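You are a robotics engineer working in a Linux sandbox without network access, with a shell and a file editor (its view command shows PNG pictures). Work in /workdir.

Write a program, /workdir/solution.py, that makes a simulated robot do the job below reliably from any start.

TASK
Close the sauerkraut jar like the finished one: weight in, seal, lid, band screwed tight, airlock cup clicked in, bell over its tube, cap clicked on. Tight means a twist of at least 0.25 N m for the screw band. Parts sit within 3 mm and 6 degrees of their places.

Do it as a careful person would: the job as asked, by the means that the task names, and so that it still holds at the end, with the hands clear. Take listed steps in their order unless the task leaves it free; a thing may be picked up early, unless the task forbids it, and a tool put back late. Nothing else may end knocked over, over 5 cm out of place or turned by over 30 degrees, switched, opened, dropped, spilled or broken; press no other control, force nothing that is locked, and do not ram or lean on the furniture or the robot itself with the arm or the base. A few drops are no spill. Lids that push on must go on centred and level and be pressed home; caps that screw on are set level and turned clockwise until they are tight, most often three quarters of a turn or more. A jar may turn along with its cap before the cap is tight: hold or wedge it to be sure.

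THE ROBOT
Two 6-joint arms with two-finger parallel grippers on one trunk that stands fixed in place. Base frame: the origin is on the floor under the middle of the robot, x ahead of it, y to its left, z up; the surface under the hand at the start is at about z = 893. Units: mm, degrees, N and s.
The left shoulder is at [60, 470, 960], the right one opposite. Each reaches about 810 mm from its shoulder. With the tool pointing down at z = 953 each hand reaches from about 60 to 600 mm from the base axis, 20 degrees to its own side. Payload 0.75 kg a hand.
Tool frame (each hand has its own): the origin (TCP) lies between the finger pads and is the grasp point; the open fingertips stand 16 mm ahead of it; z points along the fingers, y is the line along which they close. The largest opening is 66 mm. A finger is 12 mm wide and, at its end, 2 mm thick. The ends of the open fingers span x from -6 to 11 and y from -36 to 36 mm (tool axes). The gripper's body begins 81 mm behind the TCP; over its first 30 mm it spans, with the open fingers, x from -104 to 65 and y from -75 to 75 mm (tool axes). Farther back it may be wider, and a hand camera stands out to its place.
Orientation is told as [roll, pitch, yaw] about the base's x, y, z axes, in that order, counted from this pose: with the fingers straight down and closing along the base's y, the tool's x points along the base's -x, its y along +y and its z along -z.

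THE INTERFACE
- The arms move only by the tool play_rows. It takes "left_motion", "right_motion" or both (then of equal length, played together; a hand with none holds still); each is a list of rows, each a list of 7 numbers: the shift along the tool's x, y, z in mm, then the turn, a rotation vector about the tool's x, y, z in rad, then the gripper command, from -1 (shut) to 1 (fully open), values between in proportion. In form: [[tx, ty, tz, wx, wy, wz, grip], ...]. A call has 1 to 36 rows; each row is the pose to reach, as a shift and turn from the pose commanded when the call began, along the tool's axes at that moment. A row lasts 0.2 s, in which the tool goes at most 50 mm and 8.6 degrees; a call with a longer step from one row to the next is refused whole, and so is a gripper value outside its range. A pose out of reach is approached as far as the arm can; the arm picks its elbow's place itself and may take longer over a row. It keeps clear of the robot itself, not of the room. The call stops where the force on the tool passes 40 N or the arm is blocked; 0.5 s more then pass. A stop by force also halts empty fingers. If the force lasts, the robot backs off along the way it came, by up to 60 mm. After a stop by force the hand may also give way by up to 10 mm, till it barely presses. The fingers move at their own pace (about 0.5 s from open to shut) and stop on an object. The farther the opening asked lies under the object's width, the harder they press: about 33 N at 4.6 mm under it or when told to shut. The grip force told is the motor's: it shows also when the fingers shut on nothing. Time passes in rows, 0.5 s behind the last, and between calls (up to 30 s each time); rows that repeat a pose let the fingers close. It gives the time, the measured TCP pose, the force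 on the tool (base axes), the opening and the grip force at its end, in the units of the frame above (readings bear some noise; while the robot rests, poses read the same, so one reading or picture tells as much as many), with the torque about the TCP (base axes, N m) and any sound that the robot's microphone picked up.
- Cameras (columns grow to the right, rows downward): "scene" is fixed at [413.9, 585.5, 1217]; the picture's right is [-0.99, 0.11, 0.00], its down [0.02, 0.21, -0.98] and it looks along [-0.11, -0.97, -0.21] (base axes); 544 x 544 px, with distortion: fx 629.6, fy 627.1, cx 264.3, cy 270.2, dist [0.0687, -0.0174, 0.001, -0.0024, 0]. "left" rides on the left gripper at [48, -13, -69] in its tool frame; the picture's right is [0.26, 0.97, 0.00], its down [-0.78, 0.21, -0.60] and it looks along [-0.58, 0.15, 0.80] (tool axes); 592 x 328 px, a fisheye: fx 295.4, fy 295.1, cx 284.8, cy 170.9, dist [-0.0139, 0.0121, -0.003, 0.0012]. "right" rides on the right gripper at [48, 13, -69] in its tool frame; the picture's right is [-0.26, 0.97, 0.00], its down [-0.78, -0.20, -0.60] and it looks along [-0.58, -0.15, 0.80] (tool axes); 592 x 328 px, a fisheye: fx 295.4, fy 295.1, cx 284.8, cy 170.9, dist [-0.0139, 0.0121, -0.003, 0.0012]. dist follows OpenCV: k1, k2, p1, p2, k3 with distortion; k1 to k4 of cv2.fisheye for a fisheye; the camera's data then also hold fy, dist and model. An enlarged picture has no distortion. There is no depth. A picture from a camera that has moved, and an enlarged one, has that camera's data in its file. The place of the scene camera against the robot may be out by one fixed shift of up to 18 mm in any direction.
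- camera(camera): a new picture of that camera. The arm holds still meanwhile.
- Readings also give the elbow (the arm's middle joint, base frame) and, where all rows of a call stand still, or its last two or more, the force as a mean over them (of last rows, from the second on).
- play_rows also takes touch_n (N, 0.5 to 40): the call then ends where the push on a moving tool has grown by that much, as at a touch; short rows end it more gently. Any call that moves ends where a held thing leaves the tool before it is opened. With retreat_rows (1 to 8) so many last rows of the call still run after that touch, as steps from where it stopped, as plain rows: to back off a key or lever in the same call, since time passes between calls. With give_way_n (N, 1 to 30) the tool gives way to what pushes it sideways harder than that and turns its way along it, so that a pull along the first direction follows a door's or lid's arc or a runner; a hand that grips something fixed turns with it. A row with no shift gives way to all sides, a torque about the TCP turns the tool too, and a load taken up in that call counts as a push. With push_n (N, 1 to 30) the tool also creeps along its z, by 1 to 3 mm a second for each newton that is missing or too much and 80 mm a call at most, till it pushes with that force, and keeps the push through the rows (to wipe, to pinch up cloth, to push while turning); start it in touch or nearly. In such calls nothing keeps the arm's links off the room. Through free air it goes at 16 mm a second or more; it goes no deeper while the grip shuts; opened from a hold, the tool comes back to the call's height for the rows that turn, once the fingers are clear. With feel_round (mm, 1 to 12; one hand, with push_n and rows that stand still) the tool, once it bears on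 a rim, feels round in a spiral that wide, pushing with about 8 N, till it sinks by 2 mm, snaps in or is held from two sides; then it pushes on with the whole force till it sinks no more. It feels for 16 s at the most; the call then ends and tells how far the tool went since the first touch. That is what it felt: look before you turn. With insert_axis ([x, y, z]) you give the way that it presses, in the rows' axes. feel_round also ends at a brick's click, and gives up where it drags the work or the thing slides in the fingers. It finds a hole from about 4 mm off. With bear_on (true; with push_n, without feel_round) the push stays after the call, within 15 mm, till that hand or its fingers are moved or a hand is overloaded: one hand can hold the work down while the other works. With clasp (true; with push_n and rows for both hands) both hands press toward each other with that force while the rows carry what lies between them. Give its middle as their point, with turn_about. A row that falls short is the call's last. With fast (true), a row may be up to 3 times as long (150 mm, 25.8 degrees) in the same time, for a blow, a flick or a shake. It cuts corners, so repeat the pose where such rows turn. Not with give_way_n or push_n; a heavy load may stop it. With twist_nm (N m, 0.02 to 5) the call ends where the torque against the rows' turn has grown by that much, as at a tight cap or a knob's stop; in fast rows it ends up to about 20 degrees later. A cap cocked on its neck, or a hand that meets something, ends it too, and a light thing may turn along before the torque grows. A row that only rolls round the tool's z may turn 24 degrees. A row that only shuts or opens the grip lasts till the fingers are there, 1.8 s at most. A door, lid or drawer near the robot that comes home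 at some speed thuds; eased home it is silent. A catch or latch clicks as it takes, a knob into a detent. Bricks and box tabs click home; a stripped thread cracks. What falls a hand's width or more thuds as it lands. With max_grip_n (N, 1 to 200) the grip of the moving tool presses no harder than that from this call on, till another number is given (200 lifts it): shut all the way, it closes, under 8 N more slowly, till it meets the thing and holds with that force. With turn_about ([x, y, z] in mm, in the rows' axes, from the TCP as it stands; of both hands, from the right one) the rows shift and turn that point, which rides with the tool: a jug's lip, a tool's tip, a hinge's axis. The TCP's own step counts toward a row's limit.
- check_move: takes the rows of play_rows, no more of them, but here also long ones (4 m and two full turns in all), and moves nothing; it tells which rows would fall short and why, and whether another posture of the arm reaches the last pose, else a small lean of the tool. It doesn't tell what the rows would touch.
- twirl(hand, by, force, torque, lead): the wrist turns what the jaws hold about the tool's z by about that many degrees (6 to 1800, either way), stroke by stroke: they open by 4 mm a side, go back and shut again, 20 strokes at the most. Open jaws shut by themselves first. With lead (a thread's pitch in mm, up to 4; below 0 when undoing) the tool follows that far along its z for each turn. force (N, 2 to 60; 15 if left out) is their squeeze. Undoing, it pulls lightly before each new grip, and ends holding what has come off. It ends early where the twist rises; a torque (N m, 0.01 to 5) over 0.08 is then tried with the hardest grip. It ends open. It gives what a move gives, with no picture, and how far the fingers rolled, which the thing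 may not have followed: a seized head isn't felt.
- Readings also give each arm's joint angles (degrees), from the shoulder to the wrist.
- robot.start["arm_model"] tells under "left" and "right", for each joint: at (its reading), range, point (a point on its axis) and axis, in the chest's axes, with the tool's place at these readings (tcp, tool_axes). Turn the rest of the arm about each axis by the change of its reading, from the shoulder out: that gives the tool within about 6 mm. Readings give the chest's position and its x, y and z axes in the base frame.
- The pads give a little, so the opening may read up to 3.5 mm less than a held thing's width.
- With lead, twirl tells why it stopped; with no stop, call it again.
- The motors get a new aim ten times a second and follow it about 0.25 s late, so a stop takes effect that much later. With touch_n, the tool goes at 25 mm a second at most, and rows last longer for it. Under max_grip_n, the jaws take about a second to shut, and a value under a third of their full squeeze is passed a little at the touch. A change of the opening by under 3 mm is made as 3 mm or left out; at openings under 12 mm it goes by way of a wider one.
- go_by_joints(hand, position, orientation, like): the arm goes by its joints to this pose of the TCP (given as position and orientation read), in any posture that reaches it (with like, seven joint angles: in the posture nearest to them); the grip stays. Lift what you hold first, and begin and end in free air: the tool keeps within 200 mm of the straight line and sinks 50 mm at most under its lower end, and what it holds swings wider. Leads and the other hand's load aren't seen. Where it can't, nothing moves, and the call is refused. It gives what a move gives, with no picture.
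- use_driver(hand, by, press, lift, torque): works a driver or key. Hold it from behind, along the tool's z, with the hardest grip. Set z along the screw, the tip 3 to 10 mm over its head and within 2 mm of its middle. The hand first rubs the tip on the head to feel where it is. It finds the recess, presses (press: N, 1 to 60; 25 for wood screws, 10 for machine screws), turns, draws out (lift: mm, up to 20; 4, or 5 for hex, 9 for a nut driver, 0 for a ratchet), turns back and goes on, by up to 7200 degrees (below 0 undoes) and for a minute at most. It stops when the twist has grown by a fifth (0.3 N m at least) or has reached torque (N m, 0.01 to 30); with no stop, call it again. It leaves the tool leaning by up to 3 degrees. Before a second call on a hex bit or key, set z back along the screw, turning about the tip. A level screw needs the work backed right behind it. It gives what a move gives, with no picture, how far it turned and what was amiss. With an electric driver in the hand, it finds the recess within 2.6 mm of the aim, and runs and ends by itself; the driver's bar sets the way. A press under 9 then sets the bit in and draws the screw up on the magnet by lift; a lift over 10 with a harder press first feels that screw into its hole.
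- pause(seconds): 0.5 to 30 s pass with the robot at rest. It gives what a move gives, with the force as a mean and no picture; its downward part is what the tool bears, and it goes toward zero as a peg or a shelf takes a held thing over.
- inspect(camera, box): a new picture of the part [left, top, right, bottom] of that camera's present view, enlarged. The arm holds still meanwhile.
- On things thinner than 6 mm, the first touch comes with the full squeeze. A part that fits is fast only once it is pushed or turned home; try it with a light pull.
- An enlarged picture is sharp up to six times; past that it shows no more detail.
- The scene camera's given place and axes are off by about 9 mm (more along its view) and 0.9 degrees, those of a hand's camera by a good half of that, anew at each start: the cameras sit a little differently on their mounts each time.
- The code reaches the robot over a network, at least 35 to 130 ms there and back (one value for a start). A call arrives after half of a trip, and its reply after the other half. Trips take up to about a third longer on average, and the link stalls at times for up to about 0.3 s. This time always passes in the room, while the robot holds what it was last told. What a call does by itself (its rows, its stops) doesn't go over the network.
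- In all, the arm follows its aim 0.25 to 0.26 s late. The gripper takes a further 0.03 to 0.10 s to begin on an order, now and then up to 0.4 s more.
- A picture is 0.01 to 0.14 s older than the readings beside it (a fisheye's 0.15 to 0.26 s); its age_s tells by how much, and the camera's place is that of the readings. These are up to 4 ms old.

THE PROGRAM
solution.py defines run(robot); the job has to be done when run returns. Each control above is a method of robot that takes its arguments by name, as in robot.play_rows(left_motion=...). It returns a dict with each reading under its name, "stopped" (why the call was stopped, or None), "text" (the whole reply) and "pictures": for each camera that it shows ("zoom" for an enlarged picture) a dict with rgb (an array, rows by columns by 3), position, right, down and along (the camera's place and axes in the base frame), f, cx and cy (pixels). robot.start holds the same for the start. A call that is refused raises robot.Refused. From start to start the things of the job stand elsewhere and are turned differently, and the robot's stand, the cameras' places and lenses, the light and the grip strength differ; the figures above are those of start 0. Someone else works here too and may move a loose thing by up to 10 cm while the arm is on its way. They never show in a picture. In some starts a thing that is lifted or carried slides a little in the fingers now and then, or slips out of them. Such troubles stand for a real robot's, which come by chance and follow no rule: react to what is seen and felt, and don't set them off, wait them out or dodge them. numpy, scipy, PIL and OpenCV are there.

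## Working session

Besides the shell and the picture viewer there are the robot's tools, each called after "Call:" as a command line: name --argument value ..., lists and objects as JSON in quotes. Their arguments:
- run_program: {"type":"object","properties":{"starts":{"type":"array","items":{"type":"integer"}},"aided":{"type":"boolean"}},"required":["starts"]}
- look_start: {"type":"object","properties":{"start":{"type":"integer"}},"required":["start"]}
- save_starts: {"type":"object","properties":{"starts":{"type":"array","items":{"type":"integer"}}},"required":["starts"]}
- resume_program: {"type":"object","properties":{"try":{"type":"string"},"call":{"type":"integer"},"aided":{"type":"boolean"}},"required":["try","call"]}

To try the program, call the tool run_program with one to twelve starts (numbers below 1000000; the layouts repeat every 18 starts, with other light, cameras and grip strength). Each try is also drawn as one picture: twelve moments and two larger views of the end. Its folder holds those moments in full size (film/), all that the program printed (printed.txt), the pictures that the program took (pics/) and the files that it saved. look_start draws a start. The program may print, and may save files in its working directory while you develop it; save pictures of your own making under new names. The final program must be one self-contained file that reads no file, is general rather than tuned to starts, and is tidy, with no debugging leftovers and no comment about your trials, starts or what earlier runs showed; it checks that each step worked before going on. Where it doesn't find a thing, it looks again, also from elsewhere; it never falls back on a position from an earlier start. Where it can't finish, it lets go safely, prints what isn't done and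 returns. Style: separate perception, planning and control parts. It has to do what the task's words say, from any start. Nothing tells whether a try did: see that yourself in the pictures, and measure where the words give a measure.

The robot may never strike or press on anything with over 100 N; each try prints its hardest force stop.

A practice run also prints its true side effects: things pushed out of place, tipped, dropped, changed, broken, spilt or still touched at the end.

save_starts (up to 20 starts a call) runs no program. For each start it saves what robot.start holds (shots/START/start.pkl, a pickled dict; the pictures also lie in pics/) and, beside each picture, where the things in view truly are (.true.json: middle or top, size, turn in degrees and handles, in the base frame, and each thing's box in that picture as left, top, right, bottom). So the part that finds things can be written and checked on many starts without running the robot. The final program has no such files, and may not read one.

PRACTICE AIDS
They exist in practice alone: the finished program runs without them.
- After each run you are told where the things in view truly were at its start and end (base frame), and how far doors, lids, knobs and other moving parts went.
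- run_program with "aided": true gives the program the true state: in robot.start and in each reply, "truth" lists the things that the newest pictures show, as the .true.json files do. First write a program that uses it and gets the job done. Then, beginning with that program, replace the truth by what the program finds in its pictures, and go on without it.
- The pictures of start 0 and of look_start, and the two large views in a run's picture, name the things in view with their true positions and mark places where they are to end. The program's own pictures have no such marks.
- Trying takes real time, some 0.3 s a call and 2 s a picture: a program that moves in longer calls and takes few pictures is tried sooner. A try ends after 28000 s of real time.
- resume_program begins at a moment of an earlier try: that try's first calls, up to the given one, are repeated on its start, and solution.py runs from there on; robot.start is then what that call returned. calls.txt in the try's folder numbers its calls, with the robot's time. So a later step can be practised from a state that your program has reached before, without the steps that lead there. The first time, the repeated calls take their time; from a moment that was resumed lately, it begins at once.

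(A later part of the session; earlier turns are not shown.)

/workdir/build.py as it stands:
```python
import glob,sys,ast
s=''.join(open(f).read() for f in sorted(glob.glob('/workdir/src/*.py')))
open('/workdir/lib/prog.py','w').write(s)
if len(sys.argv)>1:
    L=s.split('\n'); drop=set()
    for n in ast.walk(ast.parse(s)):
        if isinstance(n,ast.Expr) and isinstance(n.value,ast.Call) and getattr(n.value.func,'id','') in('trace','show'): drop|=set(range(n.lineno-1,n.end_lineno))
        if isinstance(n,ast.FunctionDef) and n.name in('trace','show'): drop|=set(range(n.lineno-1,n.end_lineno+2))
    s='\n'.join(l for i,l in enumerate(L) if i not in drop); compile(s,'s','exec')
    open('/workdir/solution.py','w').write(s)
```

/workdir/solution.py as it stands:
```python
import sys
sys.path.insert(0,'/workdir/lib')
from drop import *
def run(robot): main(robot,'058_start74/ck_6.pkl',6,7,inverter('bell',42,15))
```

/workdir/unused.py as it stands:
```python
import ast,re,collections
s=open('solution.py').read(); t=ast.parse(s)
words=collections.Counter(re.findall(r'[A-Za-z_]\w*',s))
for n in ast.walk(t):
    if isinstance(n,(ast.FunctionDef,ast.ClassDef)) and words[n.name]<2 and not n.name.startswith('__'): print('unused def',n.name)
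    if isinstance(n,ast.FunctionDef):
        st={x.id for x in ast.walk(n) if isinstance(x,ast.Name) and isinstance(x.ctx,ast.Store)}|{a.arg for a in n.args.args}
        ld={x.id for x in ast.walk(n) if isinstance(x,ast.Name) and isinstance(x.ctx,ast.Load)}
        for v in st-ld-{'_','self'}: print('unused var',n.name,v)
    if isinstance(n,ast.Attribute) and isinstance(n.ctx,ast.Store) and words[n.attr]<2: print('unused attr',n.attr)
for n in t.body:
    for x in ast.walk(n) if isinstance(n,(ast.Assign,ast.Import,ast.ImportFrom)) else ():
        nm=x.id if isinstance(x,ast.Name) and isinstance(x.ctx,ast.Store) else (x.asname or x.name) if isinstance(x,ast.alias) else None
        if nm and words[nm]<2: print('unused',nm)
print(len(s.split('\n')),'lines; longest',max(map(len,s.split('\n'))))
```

```bash
cd /workdir && cut -c1-190 runs/063_start74/out.txt | tail -70
```

```text
[377] restore gap left (0.09826380588119069, 0.0012074303438704026)
[378] restore gap right (1.3034989369087742, 0.21517018089273543)
[381] aim bell [ 0.31 -0.7   1.27] tilt 0.1 sup 0.92 0.91 130 [0.38 0.08 0.2 ]
[383] aim bell [-0.39  0.64  0.74] tilt 0.35 sup 0.86 0.86 176 [0.2  0.05 0.1 ]
[391] grip 0.5 20.3 10.0
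[393] load bell [ 0.45 -0.04 -0.06] turned 0.55 sup 0.89 0.91 112 w 20.3
[396] DROPPED [358.0, 98.0, 903.0] 89 90.0
[404] examine left bell [357.5  107.5  909.36] [341.53 103.92 901.48] [1.   0.07 0.01] 0.89 0.85 83
[407] aim bell [-1.32 -0.21  0.83] tilt 1.26 sup 0.92 0.8 148 [0.28 0.06 0.1 ]
[409] aim bell [-0.35 -0.5   0.36] tilt 1.27 sup 0.93 0.74 173 [0.16 0.04 0.05]
[419] grip 2.18 19.1 9.7
[421] load bell [ 0.37 -0.83 -0.08] turned 1.27 sup 0.8 0.69 118 w 19.1
[423] load bell [-0.01 -0.01 -0.  ] turned 0.08 sup 0.78 0.69 114 w 19.1
[428] INVERTED [355.0, 136.0, 909.0] 179 -119.0
[436] examine left bell [352.5  142.5  909.49] [352.88 142.03 923.59] [ 0.01  0.   -1.  ] 0.73 0.85 79
[436] staging bell 23.72 [] left 42.0 [383.9  189.35 909.85]
[439] aim bell [-0.09 -1.53 -0.06] tilt 0.07 sup 0.03 0.02 129 [5.41 1.09 1.33]
[440] aim bell [ 2.68 -2.28 30.05] tilt 0.16 sup 0.12 0.09 82 [8.77 0.88 1.11]
[441] presence bell 0.15
[441] PRINT bell over the tube: the bell is not where it was
[449] examine left bell [307.5  182.5  909.49] [307.31 181.04 924.04] [ 0.01  0.   -1.  ] 0.75 0.87 79
[449] staging bell 25.32 [] left 42.0 [383.53 189.94 909.85]
[452] aim bell [-0.77 -0.77  0.47] tilt 0.65 sup 0.87 0.86 124 [0.07 0.51 0.13]
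[454] aim bell [-0.17  0.3   0.36] tilt 0.48 sup 0.93 0.92 173 [0.05 0.2  0.05]
[459] grip 0.42 19.1 10.0
[461] load bell [-0.84  0.25 -0.35] turned 1.12 sup 0.91 0.87 76 w 19.1
[463] load bell [ 0.09 -0.04  0.01] turned 0.97 sup 0.94 0.84 77 w 19.1
[470] aim bell [-0.68  0.49 -0.53] tilt 1.26 sup 0.87 0.75 125 [0.11 0.08 0.32]
[470] grasp bell 7.12 left 48.0
[474] aim bell [ 0.78  0.4  -0.03] tilt 1.4 sup 0.7 0.8 173 [0.28 0.23 0.12]
[476] aim bell [0.29 0.21 0.17] tilt 1.47 sup 0.71 0.8 173 [0.18 0.15 0.06]
[485] grip 1.61 19.5 10.5
[487] load bell [ 0.12 -0.13  0.04] turned 1.78 sup 0.69 0.82 104 w 19.5
[489] aim jar [-4.45  2.66  0.28] tilt 0.81 sup 0.94 0.5 129 [0.05 0.03 0.21]
[491] load bell [ 0.15 -0.14  0.12] turned 1.05 sup 0.57 0.74 103 w 19.5
[493] aim jar [ 0.07 -0.15  0.36] tilt 0.79 sup 0.99 0.69 79 [0.12 0.05 0.73]
[499] lined up bell [1.21 0.5  0.06]
[500] load bell [ 0.01 -0.07  0.01] turned 0.22 sup 0.59 0.75 103 w 19.5
[505] load bell [-0.15  0.14 -0.12] turned 1.16 sup 0.88 0.91 104 w 19.5
[505] lowered bell 177.8 [-0.42  0.32 -0.15] 1.25
[509] seat bell [ 0.52 -0.41  0.35] 0.44 0.96 0.97 173
[509] CHECKPOINT 7 509
[509] TIME 871.2 608.8 wall 225.79 cpu 26.08 table 892.51
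[509]   ERR jar [-2.16  6.94  0.08] [0. 0. 1.] tilt 0
[509]   TRUE bell [ 0. -1.] z [153. 184.] tilt 0 yaw -55.0
[510] UNDONE []
[510] TIME 876.8 608.8 wall 228.5 cpu 26.13 table 892.51
[510]   ERR jar [-2.16  6.94  0.08] [0. 0. 1.] tilt 0
[510]   TRUE weight [-2.  0.] z [ 90. 116.] tilt 0 yaw 31.0
[510]   TRUE seal [0. 0.] z [118. 127.] tilt 0 yaw -42.0
[510]   TRUE lid [-1.  0.] z [122. 144.] tilt 0 yaw 79.0
[510]   TRUE band [0. 0.] z [113. 132.] tilt 0 yaw 8.0
[510]   TRUE cup [-1.  0.] z [130. 195.] tilt 0 yaw 95.0
[510]   TRUE bell [ 0. -1.] z [153. 184.] tilt 0 yaw -55.0
```

```bash
cd /workdir && cp -r src src_ctx13a && python3 build.py x && python3 unused.py; grep -n "trace\|show(" solution.py; wc solution.py; python3 -m pyflakes solution.py 2>&1 | head; cp solution.py cand_064.py
```

```text
unused var depth clear
2511 lines; longest 139
966:        tilt = 2 * np.trace(fit.cov[3:, 3:]) + np.radians(0.4) ** 2 if upright else 1e6
  2510  15250 129038 solution.py
python3.13: No module named pyflakes
```

Call:
run_program --starts '[126,127,128,129,130,131]'

```text
start 126: the program ran to its end; ended at 790 s after 479 calls; force stops 0; side effects: none; picture: runs/064_start126/film.png
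truly, at the start (base frame, mm): sauerkraut jar middle [480.0, -112.0, 955.0], turned 111.0 degrees; pickle weight middle [347.0, -34.0, 906.0], turned 177.0 degrees; jar seal middle [332.0, -145.0, 898.0], turned -82.0 degrees; airlock lid middle [413.0, -291.0, 904.0], turned 121.0 degrees; airlock bell middle [407.0, -53.0, 908.0], turned 25.0 degrees; screw band middle [455.0, 27.0, 902.0], turned 176.0 degrees; airlock cup middle [546.0, -32.0, 910.0], turned 84.0 degrees; dust cap middle [414.0, -195.0, 899.0], turned 171.0 degrees; waffle iron lid middle [470.0, -448.0, 982.0], turned to -0.0 degrees (shut 0.0, open 100.0); waffle iron dial middle [528.0, -362.0, 929.0], turned to 0.0 degrees (shut 0.0, open 90.0); waffle iron middle [470.0, -465.0, 929.0], turned -180.0 degrees; finished kraut jar middle [620.0, -130.0, 992.0], turned -135.0 degrees; airlock stand middle [532.0, 10.0, 903.0], turned 180.0 degrees; batter jug middle [634.0, -259.0, 943.0], turned 110.0 degrees
truly, at the end (base frame, mm): sauerkraut jar middle [424.0, -119.0, 955.0], turned 107.0 degrees; pickle weight middle [424.0, -117.0, 996.0], turned 158.0 degrees; jar seal middle [423.0, -119.0, 1016.0], turned -93.0 degrees; airlock lid middle [424.0, -119.0, 1026.0], turned -136.0 degrees; airlock bell middle [424.0, -120.0, 1061.0], turned 94.0 degrees; screw band middle [424.0, -119.0, 1016.0], turned -9.0 degrees; airlock cup middle [424.0, -119.0, 1055.0], turned 173.0 degrees; dust cap middle [424.0, -119.0, 1084.0], turned -145.0 degrees; waffle iron lid middle [470.0, -448.0, 982.0], turned to -0.0 degrees (shut 0.0, open 100.0); waffle iron middle [470.0, -465.0, 929.0], turned -180.0 degrees; waffle iron dial middle [528.0, -362.0, 929.0], turned to 0.0 degrees (shut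 0.0, open 90.0)
truly, parts that move: waffle iron lid turns from 0 (shut) to 100 (open) degrees: -0 at the start, -0 to -0 on the way, -0 at the end; waffle iron dial turns from 0 (shut) to 90 (open) degrees: 0 at the start, 0 to 0 on the way, 0 at the end; top baking drawer slides from 0 (shut) to 392 (open) mm: 0 at the start, 0 to 0 on the way, 0 at the end; vacuum pump knob slides from 0 (shut) to 26 (open) mm: -0 at the start, -0 to -0 on the way, -0 at the end; vacuum canister lid turns from 0 (shut) to 102 (open) degrees: -0 at the start, -0 to -0 on the way, -0 at the end; vacuum release button slides from 0 (shut) to 3 (open) mm: -0 at the start, -0 to -0 on the way, -0 at the end; second baking drawer slides from 0 (shut) to 392 (open) mm: 0 at the start, 0 to 0 on the way, 0 at the end
cap clicked on: the cap is not where it was
The jar is closed.

start 127: the program ran to its end; ended at 728 s after 434 calls; force stops 0; side effects: none; picture: runs/064_start127/film.png
truly, at the start (base frame, mm): sauerkraut jar middle [412.0, -3.0, 955.0], turned 83.0 degrees; pickle weight middle [330.0, 132.0, 906.0], turned -16.0 degrees; jar seal middle [308.0, 40.0, 898.0], turned 1.0 degrees; airlock lid middle [342.0, -183.0, 904.0], turned -178.0 degrees; airlock bell middle [506.0, -183.0, 908.0], turned -15.0 degrees; screw band middle [438.0, 106.0, 902.0], turned 167.0 degrees; airlock cup middle [544.0, 17.0, 910.0], turned -14.0 degrees; dust cap middle [401.0, -82.0, 899.0], turned -171.0 degrees; waffle iron lid middle [470.0, -349.0, 982.0], turned to -0.0 degrees (shut 0.0, open 100.0); airlock stand middle [532.0, 110.0, 903.0], turned 180.0 degrees; waffle iron middle [470.0, -366.0, 929.0], turned 180.0 degrees; finished kraut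 jar middle [620.0, -30.0, 992.0], turned -135.0 degrees; batter jug middle [634.0, -159.0, 943.0], turned 110.0 degrees
truly, at the end (base frame, mm): sauerkraut jar middle [352.0, 116.0, 955.0], turned 78.0 degrees; pickle weight middle [351.0, 118.0, 996.0], turned 10.0 degrees; jar seal middle [352.0, 116.0, 1016.0], turned -68.0 degrees; airlock lid middle [352.0, 115.0, 1026.0], turned -128.0 degrees; airlock bell middle [351.0, 114.0, 1061.0], turned 91.0 degrees; screw band middle [352.0, 116.0, 1016.0], turned 60.0 degrees; airlock cup middle [352.0, 115.0, 1055.0], turned 164.0 degrees; dust cap middle [352.0, 115.0, 1084.0], turned -178.0 degrees; waffle iron lid middle [470.0, -349.0, 982.0], turned to -0.0 degrees (shut 0.0, open 100.0); waffle iron middle [470.0, -366.0, 929.0], turned 180.0 degrees; waffle iron dial middle [528.0, -263.0, 929.0], turned to 0.0 degrees (shut 0.0, open 90.0)
truly, parts that move: waffle iron lid turns from 0 (shut) to 100 (open) degrees: -0 at the start, -0 to -0 on the way, -0 at the end; waffle iron dial turns from 0 (shut) to 90 (open) degrees: 0 at the start, 0 to 0 on the way, 0 at the end; top baking drawer slides from 0 (shut) to 392 (open) mm: 0 at the start, 0 to 0 on the way, 0 at the end; vacuum pump knob slides from 0 (shut) to 26 (open) mm: -0 at the start, -0 to -0 on the way, -0 at the end; vacuum canister lid turns from 0 (shut) to 102 (open) degrees: -0 at the start, -0 to -0 on the way, -0 at the end; coffee mill crank turns from 0 (shut) to 360 (open) degrees: -0 at the start, -0 to -0 on the way, -0 at the end; vacuum release button slides from 0 (shut) to 3 (open) mm: -0 at the start, -0 to -0 on the way, -0 at the end; second baking drawer slides from 0 (shut) to 392 (open) mm: 0 at the start, 0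 to 0 on the way, 0 at the end
The jar is closed.

start 128: the program ran to its end; ended at 991 s after 626 calls; force stops 0; side effects: none; picture: runs/064_start128/film.png
truly, at the start (base frame, mm): sauerkraut jar middle [474.0, 123.0, 955.0], turned -103.0 degrees; pickle weight middle [414.0, 32.0, 906.0], turned 76.0 degrees; jar seal middle [445.0, -48.0, 898.0], turned -55.0 degrees; airlock lid middle [629.0, -13.0, 904.0], turned 102.0 degrees; airlock bell middle [347.0, 107.0, 908.0], turned 0.0 degrees; screw band middle [370.0, 182.0, 902.0], turned -134.0 degrees; airlock cup middle [578.0, 337.0, 910.0], turned -103.0 degrees; dust cap middle [499.0, 21.0, 899.0], turned -137.0 degrees; airlock stand middle [440.0, 242.0, 903.0], turned -135.0 degrees; finished kraut jar middle [601.0, 205.0, 992.0], turned -90.0 degrees
truly, at the end (base frame, mm): sauerkraut jar middle [412.0, 95.0, 955.0], turned -108.0 degrees; pickle weight middle [412.0, 94.0, 996.0], turned 38.0 degrees; jar seal middle [411.0, 95.0, 1016.0], turned -46.0 degrees; airlock lid middle [411.0, 95.0, 1026.0], turned 99.0 degrees; airlock bell middle [408.0, 95.0, 1061.0], turned -38.0 degrees; screw band middle [412.0, 95.0, 1016.0], turned 98.0 degrees; airlock cup middle [411.0, 95.0, 1055.0], turned 79.0 degrees; dust cap middle [411.0, 95.0, 1084.0], turned -176.0 degrees; airlock stand middle [440.0, 242.0, 903.0], turned -135.0 degrees
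truly, parts that move: waffle iron dial turns from 0 (shut) to 90 (open) degrees: 0 at the start, 0 to 0 on the way, 0 at the end; waffle iron lid turns from 0 (shut) to 100 (open) degrees: -0 at the start, -0 to -0 on the way, -0 at the end; top baking drawer slides from 0 (shut) to 392 (open) mm: 0 at the start, 0 to 0 on the way, 0 at the end; vacuum pump knob slides from 0 (shut) to 26 (open) mm: -0 at the start, -0 to -0 on the way, -0 at the end; vacuum canister lid turns from 0 (shut) to 102 (open) degrees: -0 at the start, -0 to -0 on the way, -0 at the end; second baking drawer slides from 0 (shut) to 392 (open) mm: 0 at the start, 0 to 0 on the way, 0 at the end
lid on: the lid does not go down
lid on: the lid does not lie in its place
band screwed tight: the band has been moved
The jar is closed.

start 129: the program ran to its end; ended at 846 s after 472 calls; force stops 0; side effects: none; picture: runs/064_start129/film.png
truly, at the start (base frame, mm): sauerkraut jar middle [422.0, 113.0, 955.0], turned -100.0 degrees; pickle weight middle [326.0, 250.0, 906.0], turned -129.0 degrees; jar seal middle [331.0, 138.0, 898.0], turned -113.0 degrees; airlock lid middle [383.0, -54.0, 904.0], turned -52.0 degrees; airlock bell middle [478.0, -59.0, 908.0], turned 94.0 degrees; screw band middle [441.0, 209.0, 902.0], turned -158.0 degrees; airlock cup middle [660.0, 183.0, 910.0], turned -98.0 degrees; dust cap middle [427.0, 27.0, 899.0], turned 156.0 degrees; waffle iron lid middle [470.0, -248.0, 982.0], turned to -0.0 degrees (shut 0.0, open 100.0); airlock stand middle [532.0, 210.0, 903.0], turned -180.0 degrees; waffle iron middle [470.0, -265.0, 929.0], turned -180.0 degrees; finished kraut jar middle [620.0, 70.0, 992.0], turned -135.0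 degrees; vacuum pump knob middle [700.0, -340.0, 1099.0], slid to -0.0 (shut 0.0, open 26.0); vacuum canister lid middle [700.0, -333.0, 1042.0], turned to -0.0 degrees (shut 0.0, open 102.0); waffle iron dial middle [528.0, -162.0, 929.0], turned to 0.0 degrees (shut 0.0, open 90.0)
truly, at the end (base frame, mm): sauerkraut jar middle [362.0, 66.0, 955.0], turned -104.0 degrees; pickle weight middle [360.0, 65.0, 996.0], turned -139.0 degrees; airlock lid middle [362.0, 66.0, 1026.0], turned -14.0 degrees; airlock bell middle [362.0, 65.0, 1061.0], turned 139.0 degrees; screw band middle [362.0, 66.0, 1016.0], turned -5.0 degrees; airlock cup middle [362.0, 66.0, 1055.0], turned 151.0 degrees; dust cap middle [427.0, 27.0, 899.0], turned 156.0 degrees; waffle iron lid middle [470.0, -248.0, 982.0], turned to -0.0 degrees (shut 0.0, open 100.0); waffle iron middle [470.0, -265.0, 929.0], turned -180.0 degrees; airlock stand middle [532.0, 210.0, 903.0], turned -180.0 degrees
truly, parts that move: waffle iron lid turns from 0 (shut) to 100 (open) degrees: -0 at the start, -0 to -0 on the way, -0 at the end; vacuum pump knob slides from 0 (shut) to 26 (open) mm: -0 at the start, -0 to -0 on the way, -0 at the end; vacuum canister lid turns from 0 (shut) to 102 (open) degrees: -0 at the start, -0 to -0 on the way, -0 at the end; waffle iron dial turns from 0 (shut) to 90 (open) degrees: 0 at the start, 0 to 0 on the way, 0 at the end; top baking drawer slides from 0 (shut) to 392 (open) mm: 0 at the start, 0 to 0 on the way, 0 at the end; vacuum release button slides from 0 (shut) to 3 (open) mm: -0 at the start, -0 to -0 on the way, -0 at the end; coffee mill crank turns from 0 (shut) to 360 (open) degrees: -0 at the start, -0 to -0 on the way, -0 at the end; second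 baking drawer slides from 0 (shut) to 392 (open) mm: 0 at the start, 0 to 0 on the way, 0 at the end
weight in: the jar is not where it was
cup clicked in: the cup slipped out of the fingers
cap clicked on: there is no free way for the right arm
cap clicked on: there is no free way for the right arm
cap clicked on: there is no free way for the right arm
cap clicked on: there is no free way for the right arm
cap clicked on: there is no free way for the right arm
cap clicked on: there is no free way for the right arm
cap clicked on: there is no free way for the right arm
cap clicked on: there is no free way for the right arm
Not done: cap clicked on

start 130: the program ran to its end; ended at 839 s after 504 calls; force stops 0; side effects: none; picture: runs/064_start130/film.png
truly, at the start (base frame, mm): sauerkraut jar middle [442.0, 103.0, 955.0], turned -153.0 degrees; pickle weight middle [331.0, 58.0, 906.0], turned -137.0 degrees; jar seal middle [337.0, 182.0, 898.0], turned 14.0 degrees; airlock lid middle [380.0, -105.0, 904.0], turned -93.0 degrees; airlock bell middle [375.0, -8.0, 908.0], turned -175.0 degrees; screw band middle [455.0, 211.0, 902.0], turned -173.0 degrees; airlock cup middle [555.0, 175.0, 910.0], turned 110.0 degrees; dust cap middle [490.0, 8.0, 899.0], turned 25.0 degrees; waffle iron lid middle [470.0, -248.0, 982.0], turned to -0.0 degrees (shut 0.0, open 100.0); airlock stand middle [532.0, 210.0, 903.0], turned -180.0 degrees; waffle iron middle [470.0, -265.0, 929.0], turned -180.0 degrees; finished kraut jar middle [620.0, 70.0, 992.0], turned -135.0 degrees; vacuum pump knob middle [700.0, -340.0, 1099.0], slid to -0.0 (shut 0.0, open 26.0); vacuum canister lid middle [700.0, -333.0, 1042.0], turned to -0.0 degrees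 (shut 0.0, open 102.0); waffle iron dial middle [528.0, -162.0, 929.0], turned to 0.0 degrees (shut 0.0, open 90.0)
truly, at the end (base frame, mm): sauerkraut jar middle [409.0, 100.0, 955.0], turned -154.0 degrees; pickle weight middle [409.0, 101.0, 996.0], turned -136.0 degrees; jar seal middle [409.0, 99.0, 1016.0], turned -9.0 degrees; airlock lid middle [409.0, 100.0, 1026.0], turned -48.0 degrees; airlock bell middle [409.0, 99.0, 1061.0], turned 136.0 degrees; screw band middle [409.0, 100.0, 1016.0], turned 4.0 degrees; airlock cup middle [409.0, 100.0, 1055.0], turned 113.0 degrees; dust cap middle [409.0, 100.0, 1084.0], turned -52.0 degrees; waffle iron lid middle [470.0, -248.0, 982.0], turned to -0.0 degrees (shut 0.0, open 100.0); waffle iron middle [470.0, -265.0, 929.0], turned -180.0 degrees; airlock stand middle [532.0, 210.0, 903.0], turned -180.0 degrees
truly, parts that move: waffle iron lid turns from 0 (shut) to 100 (open) degrees: -0 at the start, -0 to -0 on the way, -0 at the end; vacuum pump knob slides from 0 (shut) to 26 (open) mm: -0 at the start, -0 to -0 on the way, -0 at the end; vacuum canister lid turns from 0 (shut) to 102 (open) degrees: -0 at the start, -0 to -0 on the way, -0 at the end; waffle iron dial turns from 0 (shut) to 90 (open) degrees: 0 at the start, 0 to 0 on the way, 0 at the end; top baking drawer slides from 0 (shut) to 392 (open) mm: 0 at the start, 0 to 0 on the way, 0 at the end; coffee mill crank turns from 0 (shut) to 360 (open) degrees: -0 at the start, -0 to -0 on the way, -0 at the end; vacuum release button slides from 0 (shut) to 3 (open) mm: -0 at the start, -0 to -0 on the way, -0 at the end; second baking drawer slides from 0 (shut) to 392 (open) mm: 0 at the start, 0 to 0 on the way, 0 at the end
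lid on: the lid is not where it was
The jar is closed.

start 131: the program ran to its end; ended at 880 s after 504 calls; force stops 0; side effects: none; picture: runs/064_start131/film.png
truly, at the start (base frame, mm): sauerkraut jar middle [460.0, 11.0, 955.0], turned -116.0 degrees; pickle weight middle [306.0, 134.0, 906.0], turned 66.0 degrees; jar seal middle [334.0, 40.0, 898.0], turned 30.0 degrees; airlock lid middle [360.0, -45.0, 904.0], turned 174.0 degrees; airlock bell middle [473.0, -174.0, 908.0], turned 69.0 degrees; screw band middle [439.0, 126.0, 902.0], turned -35.0 degrees; airlock cup middle [613.0, 98.0, 910.0], turned -17.0 degrees; dust cap middle [439.0, -88.0, 899.0], turned 178.0 degrees; waffle iron lid middle [470.0, -348.0, 982.0], turned to -0.0 degrees (shut 0.0, open 100.0); airlock stand middle [532.0, 110.0, 903.0], turned -180.0 degrees; waffle iron dial middle [528.0, -262.0, 929.0], turned to 0.0 degrees (shut 0.0, open 90.0); waffle iron middle [470.0, -365.0, 929.0], turned -180.0 degrees; finished kraut jar middle [620.0, -30.0, 992.0], turned -135.0 degrees; batter jug middle [634.0, -159.0, 943.0], turned 110.0 degrees
truly, at the end (base frame, mm): sauerkraut jar middle [358.0, 62.0, 955.0], turned -112.0 degrees; pickle weight middle [357.0, 62.0, 996.0], turned 43.0 degrees; airlock lid middle [357.0, 61.0, 1026.0], turned -155.0 degrees; airlock bell middle [356.0, 61.0, 1061.0], turned 154.0 degrees; screw band middle [358.0, 62.0, 1016.0], turned 81.0 degrees; airlock cup middle [357.0, 61.0, 1055.0], turned -22.0 degrees; dust cap middle [357.0, 61.0, 1084.0], turned -123.0 degrees; waffle iron lid middle [470.0, -348.0, 982.0], turned to -0.0 degrees (shut 0.0, open 100.0); waffle iron middle [470.0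, -365.0, 929.0], turned -180.0 degrees
truly, parts that move: waffle iron lid turns from 0 (shut) to 100 (open) degrees: -0 at the start, -0 to -0 on the way, -0 at the end; waffle iron dial turns from 0 (shut) to 90 (open) degrees: 0 at the start, 0 to 0 on the way, 0 at the end; top baking drawer slides from 0 (shut) to 392 (open) mm: 0 at the start, 0 to 0 on the way, 0 at the end; vacuum pump knob slides from 0 (shut) to 26 (open) mm: -0 at the start, -0 to -0 on the way, -0 at the end; vacuum canister lid turns from 0 (shut) to 102 (open) degrees: -0 at the start, -0 to -0 on the way, -0 at the end; vacuum release button slides from 0 (shut) to 3 (open) mm: -0 at the start, -0 to -0 on the way, -0 at the end; coffee mill crank turns from 0 (shut) to 360 (open) degrees: -0 at the start, -0 to -0 on the way, -0 at the end; second baking drawer slides from 0 (shut) to 392 (open) mm: 0 at the start, 0 to 0 on the way, 0 at the end
cup clicked in: the fingers did not get hold of the cup
The jar is closed.
```

```bash
cd /workdir && tail -30 runs/064_start129/calls.txt | cut -c1-220 && ls runs/064_start129/ runs/064_start129/film && ls runs/064_start129/pics | tail
```

```text
443 776.0 s play_rows
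444 776.1 s inspect
445 778.9 s play_rows
446 779.0 s inspect
447 780.7 s play_rows
448 780.8 s inspect
449 782.8 s play_rows
450 784.2 s play_rows
451 785.6 s play_rows
452 787.0 s play_rows
453 788.4 s play_rows
454 789.8 s play_rows
455 789.9 s inspect
456 792.9 s play_rows
457 794.3 s play_rows
458 795.7 s play_rows
459 795.8 s inspect
460 798.0 s play_rows
461 800.7 s play_rows
462 801.9 s play_rows
463 802.0 s inspect
464 807.8 s play_rows
465 808.8 s play_rows
466 814.1 s play_rows
467 819.5 s play_rows
468 824.6 s play_rows
469 830.0 s play_rows
470 835.3 s play_rows
471 840.7 s play_rows
472 846.2 s play_rows
runs/064_start129/:
calls.txt
film
film.png
pics
printed.txt
solution.py

runs/064_start129/film:
00_0s.png
01_28s.png
02_67s.png
03_96s.png
04_150s.png
05_188s.png
06_283s.png
07_349s.png
08_482s.png
09_605s.png
10_798s.png
11_846s.png
494_zoom.json
494_zoom.png
496_zoom.json
496_zoom.png
503_zoom.json
503_zoom.png
507_zoom.json
507_zoom.png
512_zoom.json
512_zoom.png
```

View /workdir/runs/064_start129/film.png

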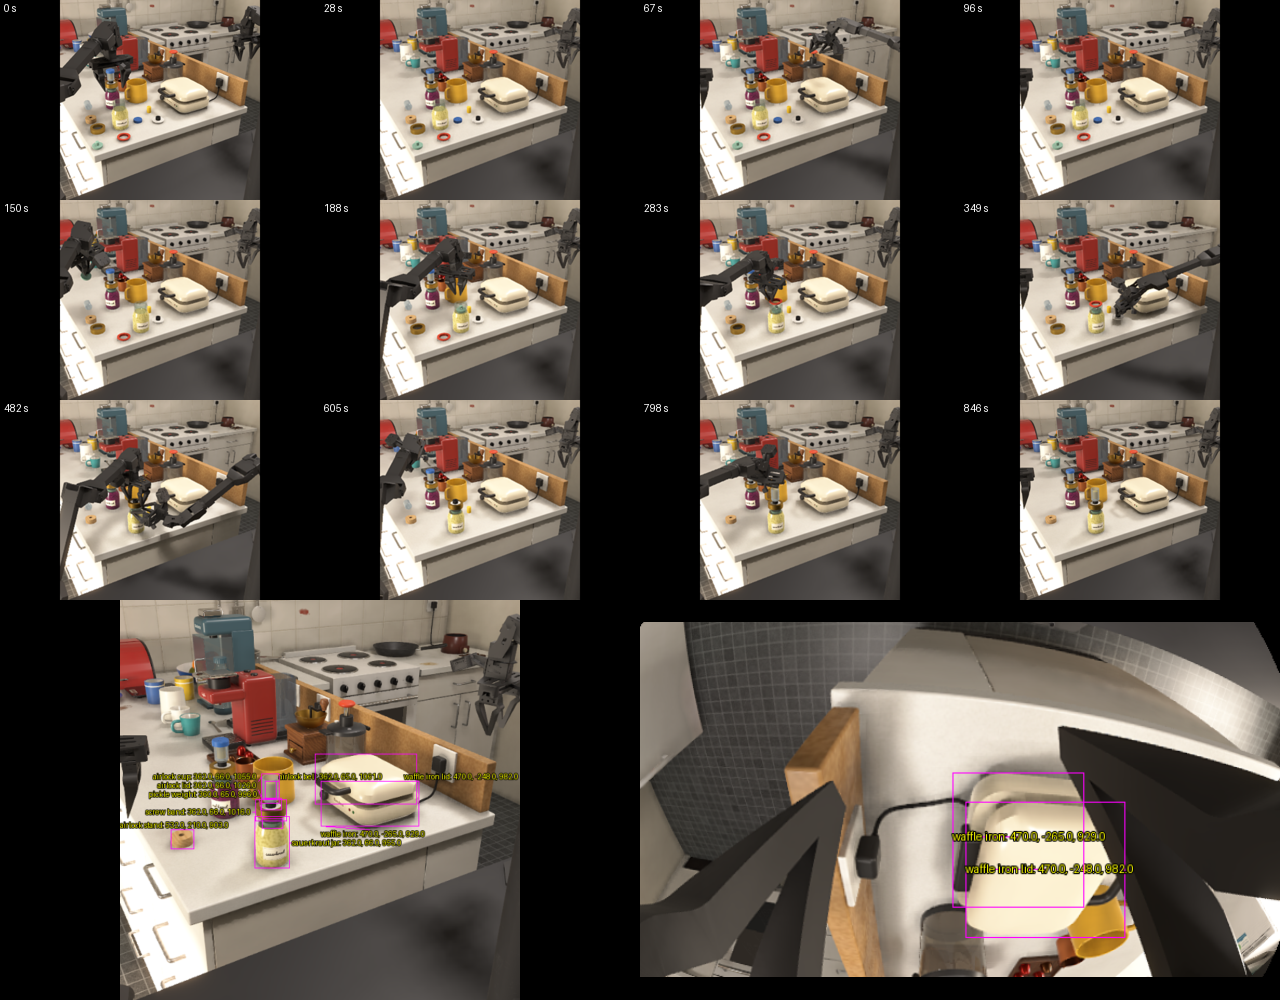

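```bash
cd /workdir && sed -n 1,330p src/d_planning.py
```

```text
# ================================================================ planning

class Space:
    """What an arm must keep clear of: the table, the scene's bodies, and a map of whatever else stands about."""
    CELL, MARGIN = 5.0, 2.5
    CELLS = np.mgrid[152.5:850:CELL, -597.5:550:CELL].transpose(1, 2, 0)
    HEIGHTS = np.arange(2.5, 215, CELL)

    def __init__(self, scene):
        self.scene, self.bodies, self.margin = scene, scene.bodies, self.MARGIN
        self.set_map(np.ones((*self.CELLS.shape[:2], len(self.HEIGHTS)), bool))

    def set_map(self, filled):
        """Take a map of the filled cells over the table. The table is sure to be there between the things on it."""
        free = np.pad(~filled, ((0, 0), (0, 0), (0, 16)), constant_values=True)
        free[0, 0, 0] = False
        self.field = (self.CELL * (ndimage.distance_transform_edt(free) - 0.5)).astype(np.float32)
        if self.bodies:
            sides = ConvexHull(np.concatenate([body.hull()[:, :2] for body in self.bodies.values()])).equations
            sides = np.r_[sides - (0, 0, 25), self.scene.edges]
            self.bare = np.minimum(self.CELL * ndimage.distance_transform_edt(~filled.any(2)),
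                                   -(self.CELLS @ sides[:, :2].T + sides[:, 2]).max(-1))

    @contextlib.contextmanager
    def supposing(self, **bodies):
        """For a while, have these bodies in the space, and those that are given as None out of it."""
        actual, self.bodies = self.bodies, {name: body for name, body in {**self.bodies, **bodies}.items() if body}
        try:
            yield
        finally:
            self.bodies = actual

    def distance(self, points, skip=()):
        """How near these points come to anything but the table and the skipped bodies."""
        cells = (points - np.r_[self.CELLS[0, 0], self.scene.table + self.HEIGHTS[0]]) / self.CELL
        least = min(60.0, ndimage.map_coordinates(self.field, cells.T, order=1, mode="nearest").min())
        for name, body in self.bodies.items():
            if name not in skip:
                offset = points - body.middle()
                along = offset @ body.axis
                out = np.sqrt(np.maximum(np.sum(offset ** 2, 1) - along ** 2, 0)) - body.radius
                along = np.abs(along) - (body.height - body.low) / 2
                least = min(least, (np.hypot(np.maximum(out, 0), np.maximum(along, 0))
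                                    + np.minimum(np.maximum(out, along), 0)).min())
        return float(least)

    def spots(self, radius, skip=()):
        """Places on the table with this much bare table all round, and how much each has."""
        cells, room = self.CELLS[::2, ::2].reshape(-1, 2), self.bare[::2, ::2].ravel()
        for name, body in self.bodies.items():
            if name not in skip:
                room = np.minimum(room, np.linalg.norm(cells - body.middle()[:2], axis=1) - footprint(body))
        return np.c_[cells, np.full(len(cells), self.scene.table)][room >= radius], room[room >= radius]

    def clearance(self, kinematics, angles, opening, target=(), load=None):
        """Room (mm) round an arm and its load. The fingers may touch the target bodies."""
        joints, _, tool = kinematics.chain(angles)
        hand, table = tool.apply(HAND_POINTS), self.scene.table
        forearm = joints[2] + np.linspace(0, 1, 10)[:, None] * (joints[4] - joints[2])
        front = tool.apply(np.concatenate(both_fingers(FINGER_POINTS, opening) + ([load.hull()] if load else [])))
        room = min(self.distance(hand), self.distance(front, target), self.distance(forearm) - 32,
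                   hand[:, 2].min() - table + 3)
        if target:
            return min(room, 8 * (front[:2 * len(FINGER_POINTS), 2].min() - table))
        return min(room, front[:, 2].min() - table)


def footprint(body):
    """The radius of the table that a body takes up."""
    return np.hypot(body.radius, body.lies() * body.height / 2)


# ---------------------------------------------------------------- routes

CLIMBING_STEPS = np.array(list(itertools.product((-1.2, 0, 1.2), (-1.5, 0, 1.5), (-2, 0, 2), (0,), (-3, 0, 3), (0,))))


def within_reach(kinematics, pose):
    """Joint angles for a pose, drawn in toward the shoulder as far as that takes."""
    wrist = pose.apply(kinematics.wrist) - kinematics.shoulder
    reach, limit = np.hypot(*wrist[:2]), np.sqrt(max((kinematics.span - 16) ** 2 - wrist[2] ** 2, 150 ** 2))
    if reach > limit:
        pose = pose.shifted((limit / reach - 1) * wrist * (1, 1, 0))
    return np.clip(kinematics.solve(pose)[0], *kinematics.limits)


def lifted(kinematics, pose, height):
    """A pose raised by some height; near full stretch, where the arm is hard to steer, it is also drawn back."""
    return kinematics.pose(within_reach(kinematics, pose.shifted(height * UP)))


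def joint_line(kinematics, start, goal, shift=30.0):
    """Evenly spaced joint angles from start to goal, the first left out."""
    coarse = [kinematics.pose(start + share * (goal - start)) for share in np.linspace(0, 1, 5)]
    gaps = np.array([a.gap(b) for a, b in zip(coarse, coarse[1:])]).max(0) * 4
    count = int(max(1, np.ceil(gaps[0] / shift), np.ceil(gaps[1] / 7), np.ceil(np.abs(goal - start).max() / 9)))
    return [start + k / count * (goal - start) for k in range(1, count + 1)]


def plan_route(space, kinematics, start, goal, opening, load=None):
    """Joint angles that lead from start to goal over the things in between; None if no way is found."""
    def room(angles):
        return space.clearance(kinematics, angles, opening, load=load)

    def raised(angles, height):
        pose = kinematics.pose(angles)
        return within_reach(kinematics, pose.shifted(max(height - pose.p[2], 30) * UP))

    ends = [(kinematics.pose(angles), room(angles) - 2.5) for angles in (start, goal)]

    def clear(corners, margin):
        """Whether a way has the margin; near its ends it may have as little room as they have."""
        for a, b in zip(corners, corners[1:]):
            for angles in joint_line(kinematics, a, b, 14.0):
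                pose = kinematics.pose(angles)
                if room(angles) < min([margin] + [there + 0.005 * margin * np.dot(end.gap(pose), (1, 2)) for end, there in ends]):
                    return False
        return True

    def way_up(angles, margin):
        """From an end to where the tool can rise: the end alone, or with a step back from under something."""
        pose = kinematics.pose(angles)
        if clear([angles, raised(angles, pose.p[2] + 90)], margin):
            return [angles]
        return [angles, within_reach(kinematics, pose @ Pose((0, 0, -75)))]

    def climb(angles, margin):
        """From an end up into the open, step by step toward more room and height."""
        way = [angles]
        while len(way) < 20 and kinematics.pose(way[-1]).p[2] < OVERHEAD - 15:
            options = [way[-1] + step for step in CLIMBING_STEPS]
            way.append(max(options, key=lambda option: min(room(option), margin + 8) + 0.2 * kinematics.pose(option).p[2]
                           if kinematics.ease(kinematics.pose(option)) > 0 else -np.inf))
        return way

    lower = min(end.p[2] for end, _ in ends)
    for leave, margin in ((way_up, 22), (way_up, 12), (climb, 12), (way_up, 5), (climb, 5)) if room(goal) > 0 else ():
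        out, home = leave(start, margin), leave(goal, margin)[::-1]
        ways = [[start, goal]] + [out + [raised(out[-1], lower + lift), raised(home[0], lower + lift)] + home
                                  for lift in (40, 80, 120, 160, 200, 250)] + [out + home]
        for corners in ways:
            if clear(corners, margin):
                return [angles for a, b in zip(corners, corners[1:]) for angles in joint_line(kinematics, a, b)]
    return None


def posture_cost(space, kinematics, poses, openings, target, load=None):
    """Low where the poses are well within reach and have room; infinite where they don't."""
    ease = min(kinematics.ease(pose) for pose in poses)
    if ease < 0:
        return np.inf
    room = np.inf
    for pose, opening in zip(poses, np.broadcast_to(openings, len(poses))):
        room = min(room, space.clearance(kinematics, kinematics.solve(pose)[0], opening, target, load))
        if room < space.margin:
            return np.inf
    return 0.4 * max(25 - ease, 0) + 0.12 * max(20 - room, 0) ** 2


def cheapest(entries):
    """Those of these (cost, ...) entries that can be done, the cheapest first."""
    return sorted((entry for entry in entries if np.isfinite(entry[0])), key=lambda entry: entry[0])


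def best_of(entries, further_cost, limit=np.inf):
    """The cheapest (cost, choice) entry under a limit, once a further cost of the choice is added; else (limit, None)."""
    best = (limit, None)
    for cost, choice in cheapest(entries):
        if cost < best[0]:
            best = min(best, (cost + further_cost(choice), choice), key=lambda entry: entry[0])
    return best


# ---------------------------------------------------------------- places to look from

OVERHEAD = 1155.0


def survey_poses(arm):
    """Poses high over the table from which a hand's camera sees it from several sides."""
    for x, y, lean, roll in ((450, 110, 32, 150), (590, 90, 50, 160), (560, 260, 40, 160), (540, 400, 36, 160),
                             (330, 340, 4, 0), (260, 200, 0, 0), (330, 60, 20, 0)):
        place = np.array([x, y * arm.side, OVERHEAD])
        yield Pose(place, tool_axes(heading_of(place - arm.kinematics.shoulder), lean, roll * arm.side))


def plan_overlooks(space, arms, place):
    """(arm, pose) for a few clear views of a place from high above, each from another side."""
    found, chosen = [], []
    for arm, swing, lean, roll in itertools.product(arms, (-35, 0, 35), range(0, 61, 12), (-150, -90, 0, 90, 150)):
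        axes = tool_axes(heading_of(place - arm.kinematics.shoulder) + swing, lean, roll)
        along, eye = axes @ arm.camera.mount.R[:, 2], axes @ arm.camera.mount.p
        if angle_between(along, -UP) < 55:
            pose = Pose(place - eye - along * (place[2] - eye[2] - OVERHEAD) / along[2], axes)
            sight_line = place + np.linspace(0.2, 1, 16)[:, None] * (pose.p + eye - place)
            cost = posture_cost(space, arm.kinematics, [pose], FULL_OPENING, ()) + 0.3 * angle_between(along, -UP)
            found.append((cost + max(25 - space.distance(sight_line), 0) + 0.01 * arm.pose.gap(pose)[0], arm, pose))
    for _, arm, pose in cheapest(found):
        if all(np.linalg.norm(pose.p - other.p) > 110 for _, other in chosen):
            chosen.append((arm, pose))
    return chosen


# ---------------------------------------------------------------- grasps

class Hold:
    """How a part is taken: its width there, the squeeze (N), the places along its axis and the tool's leans.

    A hold aside from the axis takes a ring by its wall."""

    def __init__(self, width, squeeze, places, leans, aside=0.0, play=14.0):
        self.width, self.squeeze, self.places, self.leans, self.aside = width, squeeze, places, leans, aside
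        self.opening = min(FULL_OPENING, width + play)


# For standing parts the place is the height of the fingertips; for lying ones the lean is toward the foot.
STANDING_HOLDS = {
    "weight": Hold(14.5, 25, [14], range(0, 37, 6)),
    "seal": Hold(8.6, 12, [3], range(0, 43, 6), aside=22.7),
    "lid": Hold(21.8, 20, [11], range(0, 49, 6)),
    "band": Hold(62.2, 25, [5], range(0, 49, 6)),
    "cup": Hold(34.0, 12, [48], range(0, 49, 6)),
    "bell": Hold(20.9, 12, [21], range(0, 49, 6)),
    "cap": Hold(39.8, 14, [3], range(0, 43, 6)),
}
LYING_HOLDS = {"cup": Hold(34.0, 12, [45, 35, 55], range(0, 49, 12)), "bell": Hold(20.9, 12, [24], range(12, 49, 12), play=10)}
# Holds for laying a part that stands upside down on its side.
TIPPING_HOLDS = {"cup": Hold(34.0, 12, [26], range(48, 67, 6)), "bell": Hold(20.9, 12, [12], range(48, 67, 6))}
# Holds that serve only to shift a part on the table.
SHIFTING_HOLDS = {
    "weight": [Hold(14.5, 25, [14], range(42, 61, 6))],
    "lid": [Hold(21.8, 20, [11], range(54, 61, 6))],
    "seal": [Hold(8.6, 12, [5], range(45, 55, 3), aside=22.7)],
    "band": [Hold(62.2, 25, [9, 13], range(48, 64, 2))],
    "cap": [Hold(39.8, 14, [3], (48,)), Hold(39.8, 14, [7], range(48, 58, 3))],
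    "bell": [Hold(20.9, 12, [16], range(54, 67, 6))],
}
LYING_SHIFTING_HOLDS = {
    "cup": [Hold(34.0, 12, [40, 28, 55], range(-48, 0, 12)), Hold(34.0, 12, [58], range(-24, 37, 12), play=8),
            Hold(10.0, 20, [7.5], range(-48, 0, 12), play=9)],
    "bell": [Hold(20.9, 12, [15, 7, 24], range(-48, 49, 24), play=8)],
}
TIP_CORNERS = np.array([(8.2, 0, 16), (-1.8, 0, 16)])
STAND_OFF = np.array([8.0, 0.0, -46.0])
CLOSE_OFF, CLOSE_OPENING = 0.45, 44.0


def resting_frame(body):
    """A frame at the lower end of a thing at rest; it turns with a thing that lies and tilts with one that stands askew."""
    return Pose(body.lower_end(), spin(UP, heading_of(body.axis)) if body.lies() else shortest_turn(body.resting_axis(), body.axis))


def at_rest(body, table):
    """A body as it settles on the table under where it is."""
    axis, height = body.resting_axis(), body.radius if body.lies() else body.height / 2
    return Body(body.shapes, np.r_[body.middle()[:2], table + height] - body.height / 2 * axis, axis)


def lowest_tip(axes):
    """The corner of the shut fingertips that is lowest with these tool axes."""
    return TIP_CORNERS[np.argmin(TIP_CORNERS @ axes[2])]


def upright_grasp(body, height, axes, aside=0.0):
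    """The tool's pose for taking a standing part with these axes and the fingertips at this height."""
    pose = Pose(-axes @ (PAD + (0, aside, 0)), axes)
    return resting_frame(body) @ pose.shifted((height - pose.apply(lowest_tip(axes))[2]) * UP)


def grasp_groups(body, hold, outward):
    """Lists of (cost, pose) for taking a part; within a list it sits alike in the fingers."""
    for (rank, place), lean, side in itertools.product(enumerate(hold.places), hold.leans, (0, 180)):
        if body.lies():
            axes = tool_axes(heading_of(-body.axis), lean, side)
            pose = Pose(body.point(place) - axes @ (PAD - (0, 0, 1)), axes)
            if body.distance(pose.apply(FINGER_POINTS + (0, hold.width / 2 + 1, 0))).min() > 0.8:
                yield [(2 * rank + 0.1 * abs(abs(lean) - 24) + 0.2 * abs(roll),
                        pose.turned(spin(body.axis, roll), body.base)) for roll in range(-40, 41, 8)]
        else:
            for aside in {hold.aside, -hold.aside}:
                yield [(2 * rank + 0.25 * lean + 0.04 * abs(swing) + side / 18,
                        upright_grasp(body, place, tool_axes(outward + swing, lean, side), aside))
                       for swing in (-7, 7, *range(-120, 121, 15))]


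def stand_off(pose, share=1.0):
    """The pose from which the tool comes to a grasp, with the part in view."""
    return pose @ Pose(share * STAND_OFF)


def load_pose(load, axes, foot):
    """The tool's pose, with axes near these, that has a load upright with its foot at a point."""
    axes = shortest_turn(axes @ load.axis, UP) @ axes
    return Pose(foot - axes @ load.base, axes)


def plan_settings(space, kinematics, load, axes, opening):
    """(cost, axes) for the headings in which a load, held with these tool axes, can be set on the jar."""
    jar, found = space.bodies["jar"], []
    axes = load_pose(load, axes, jar.base).R
    outward = heading_of(jar.base - kinematics.shoulder) - heading_of(axes[:, 2] - 0.01 * axes[:, 0])
    for swing in range(-75, 76, 15):
        pose = load_pose(load, spin(UP, outward + swing) @ axes, jar.point(jar.height - 12))
        cost = posture_cost(space, kinematics, [pose, pose.shifted(40 * UP)], opening, ("jar",), load)
        found.append((cost + 0.05 * abs(swing), pose.R))
    return cheapest(found)


def plan_lookout(space, arm, axes):
    """A pose near the one for setting the load on, from which the camera has a good view of the jar's top."""
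    jar, found = space.bodies["jar"], []
    points = jar.upper_part().hull()
    points = points[points[:, 2] > jar.base[2] + jar.height - 30]
    above, sideways = load_pose(arm.load, axes, jar.point(jar.height + 24)), unit(axes[:, 1] * (1, 1, 0))
    for pitch, back, aside in itertools.product((0, 15, 30), (0, 30, 60), (0, -36, 36)):
        pose = above.turned(spin(sideways, pitch), above.apply(arm.load.base))
        pose = pose.shifted(back * np.cross(UP, sideways) + aside * sideways)
        hiders = [Blocks(pose, both_fingers(FINGER_BLOCK, arm.width)), arm.load.carried(pose)]
        cost = 40 * max(0.8 - arm.camera.share_in_sight(pose, points, hiders), 0) + 0.12 * pitch + 0.05 * (back + abs(aside))
        found.append((cost + posture_cost(space, arm.kinematics, [pose], arm.width, (), arm.load), pose))
    return next((pose for _, pose in cheapest(found)), above)


def release_height(jar, load, axes, opening, name):
    """The lowest height of a load's foot at which the opened fingers are still clear of the jar."""
    fingers, height = np.concatenate(both_fingers(FINGER_POINTS, opening)), jar.height + 2
    lowest = RESTS[name] + DROPS.get(name, 0) + 1
    while height > lowest and jar.distance(load_pose(load, axes, jar.point(height - 0.5)).apply(fingers)).min() > 1.5:
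```

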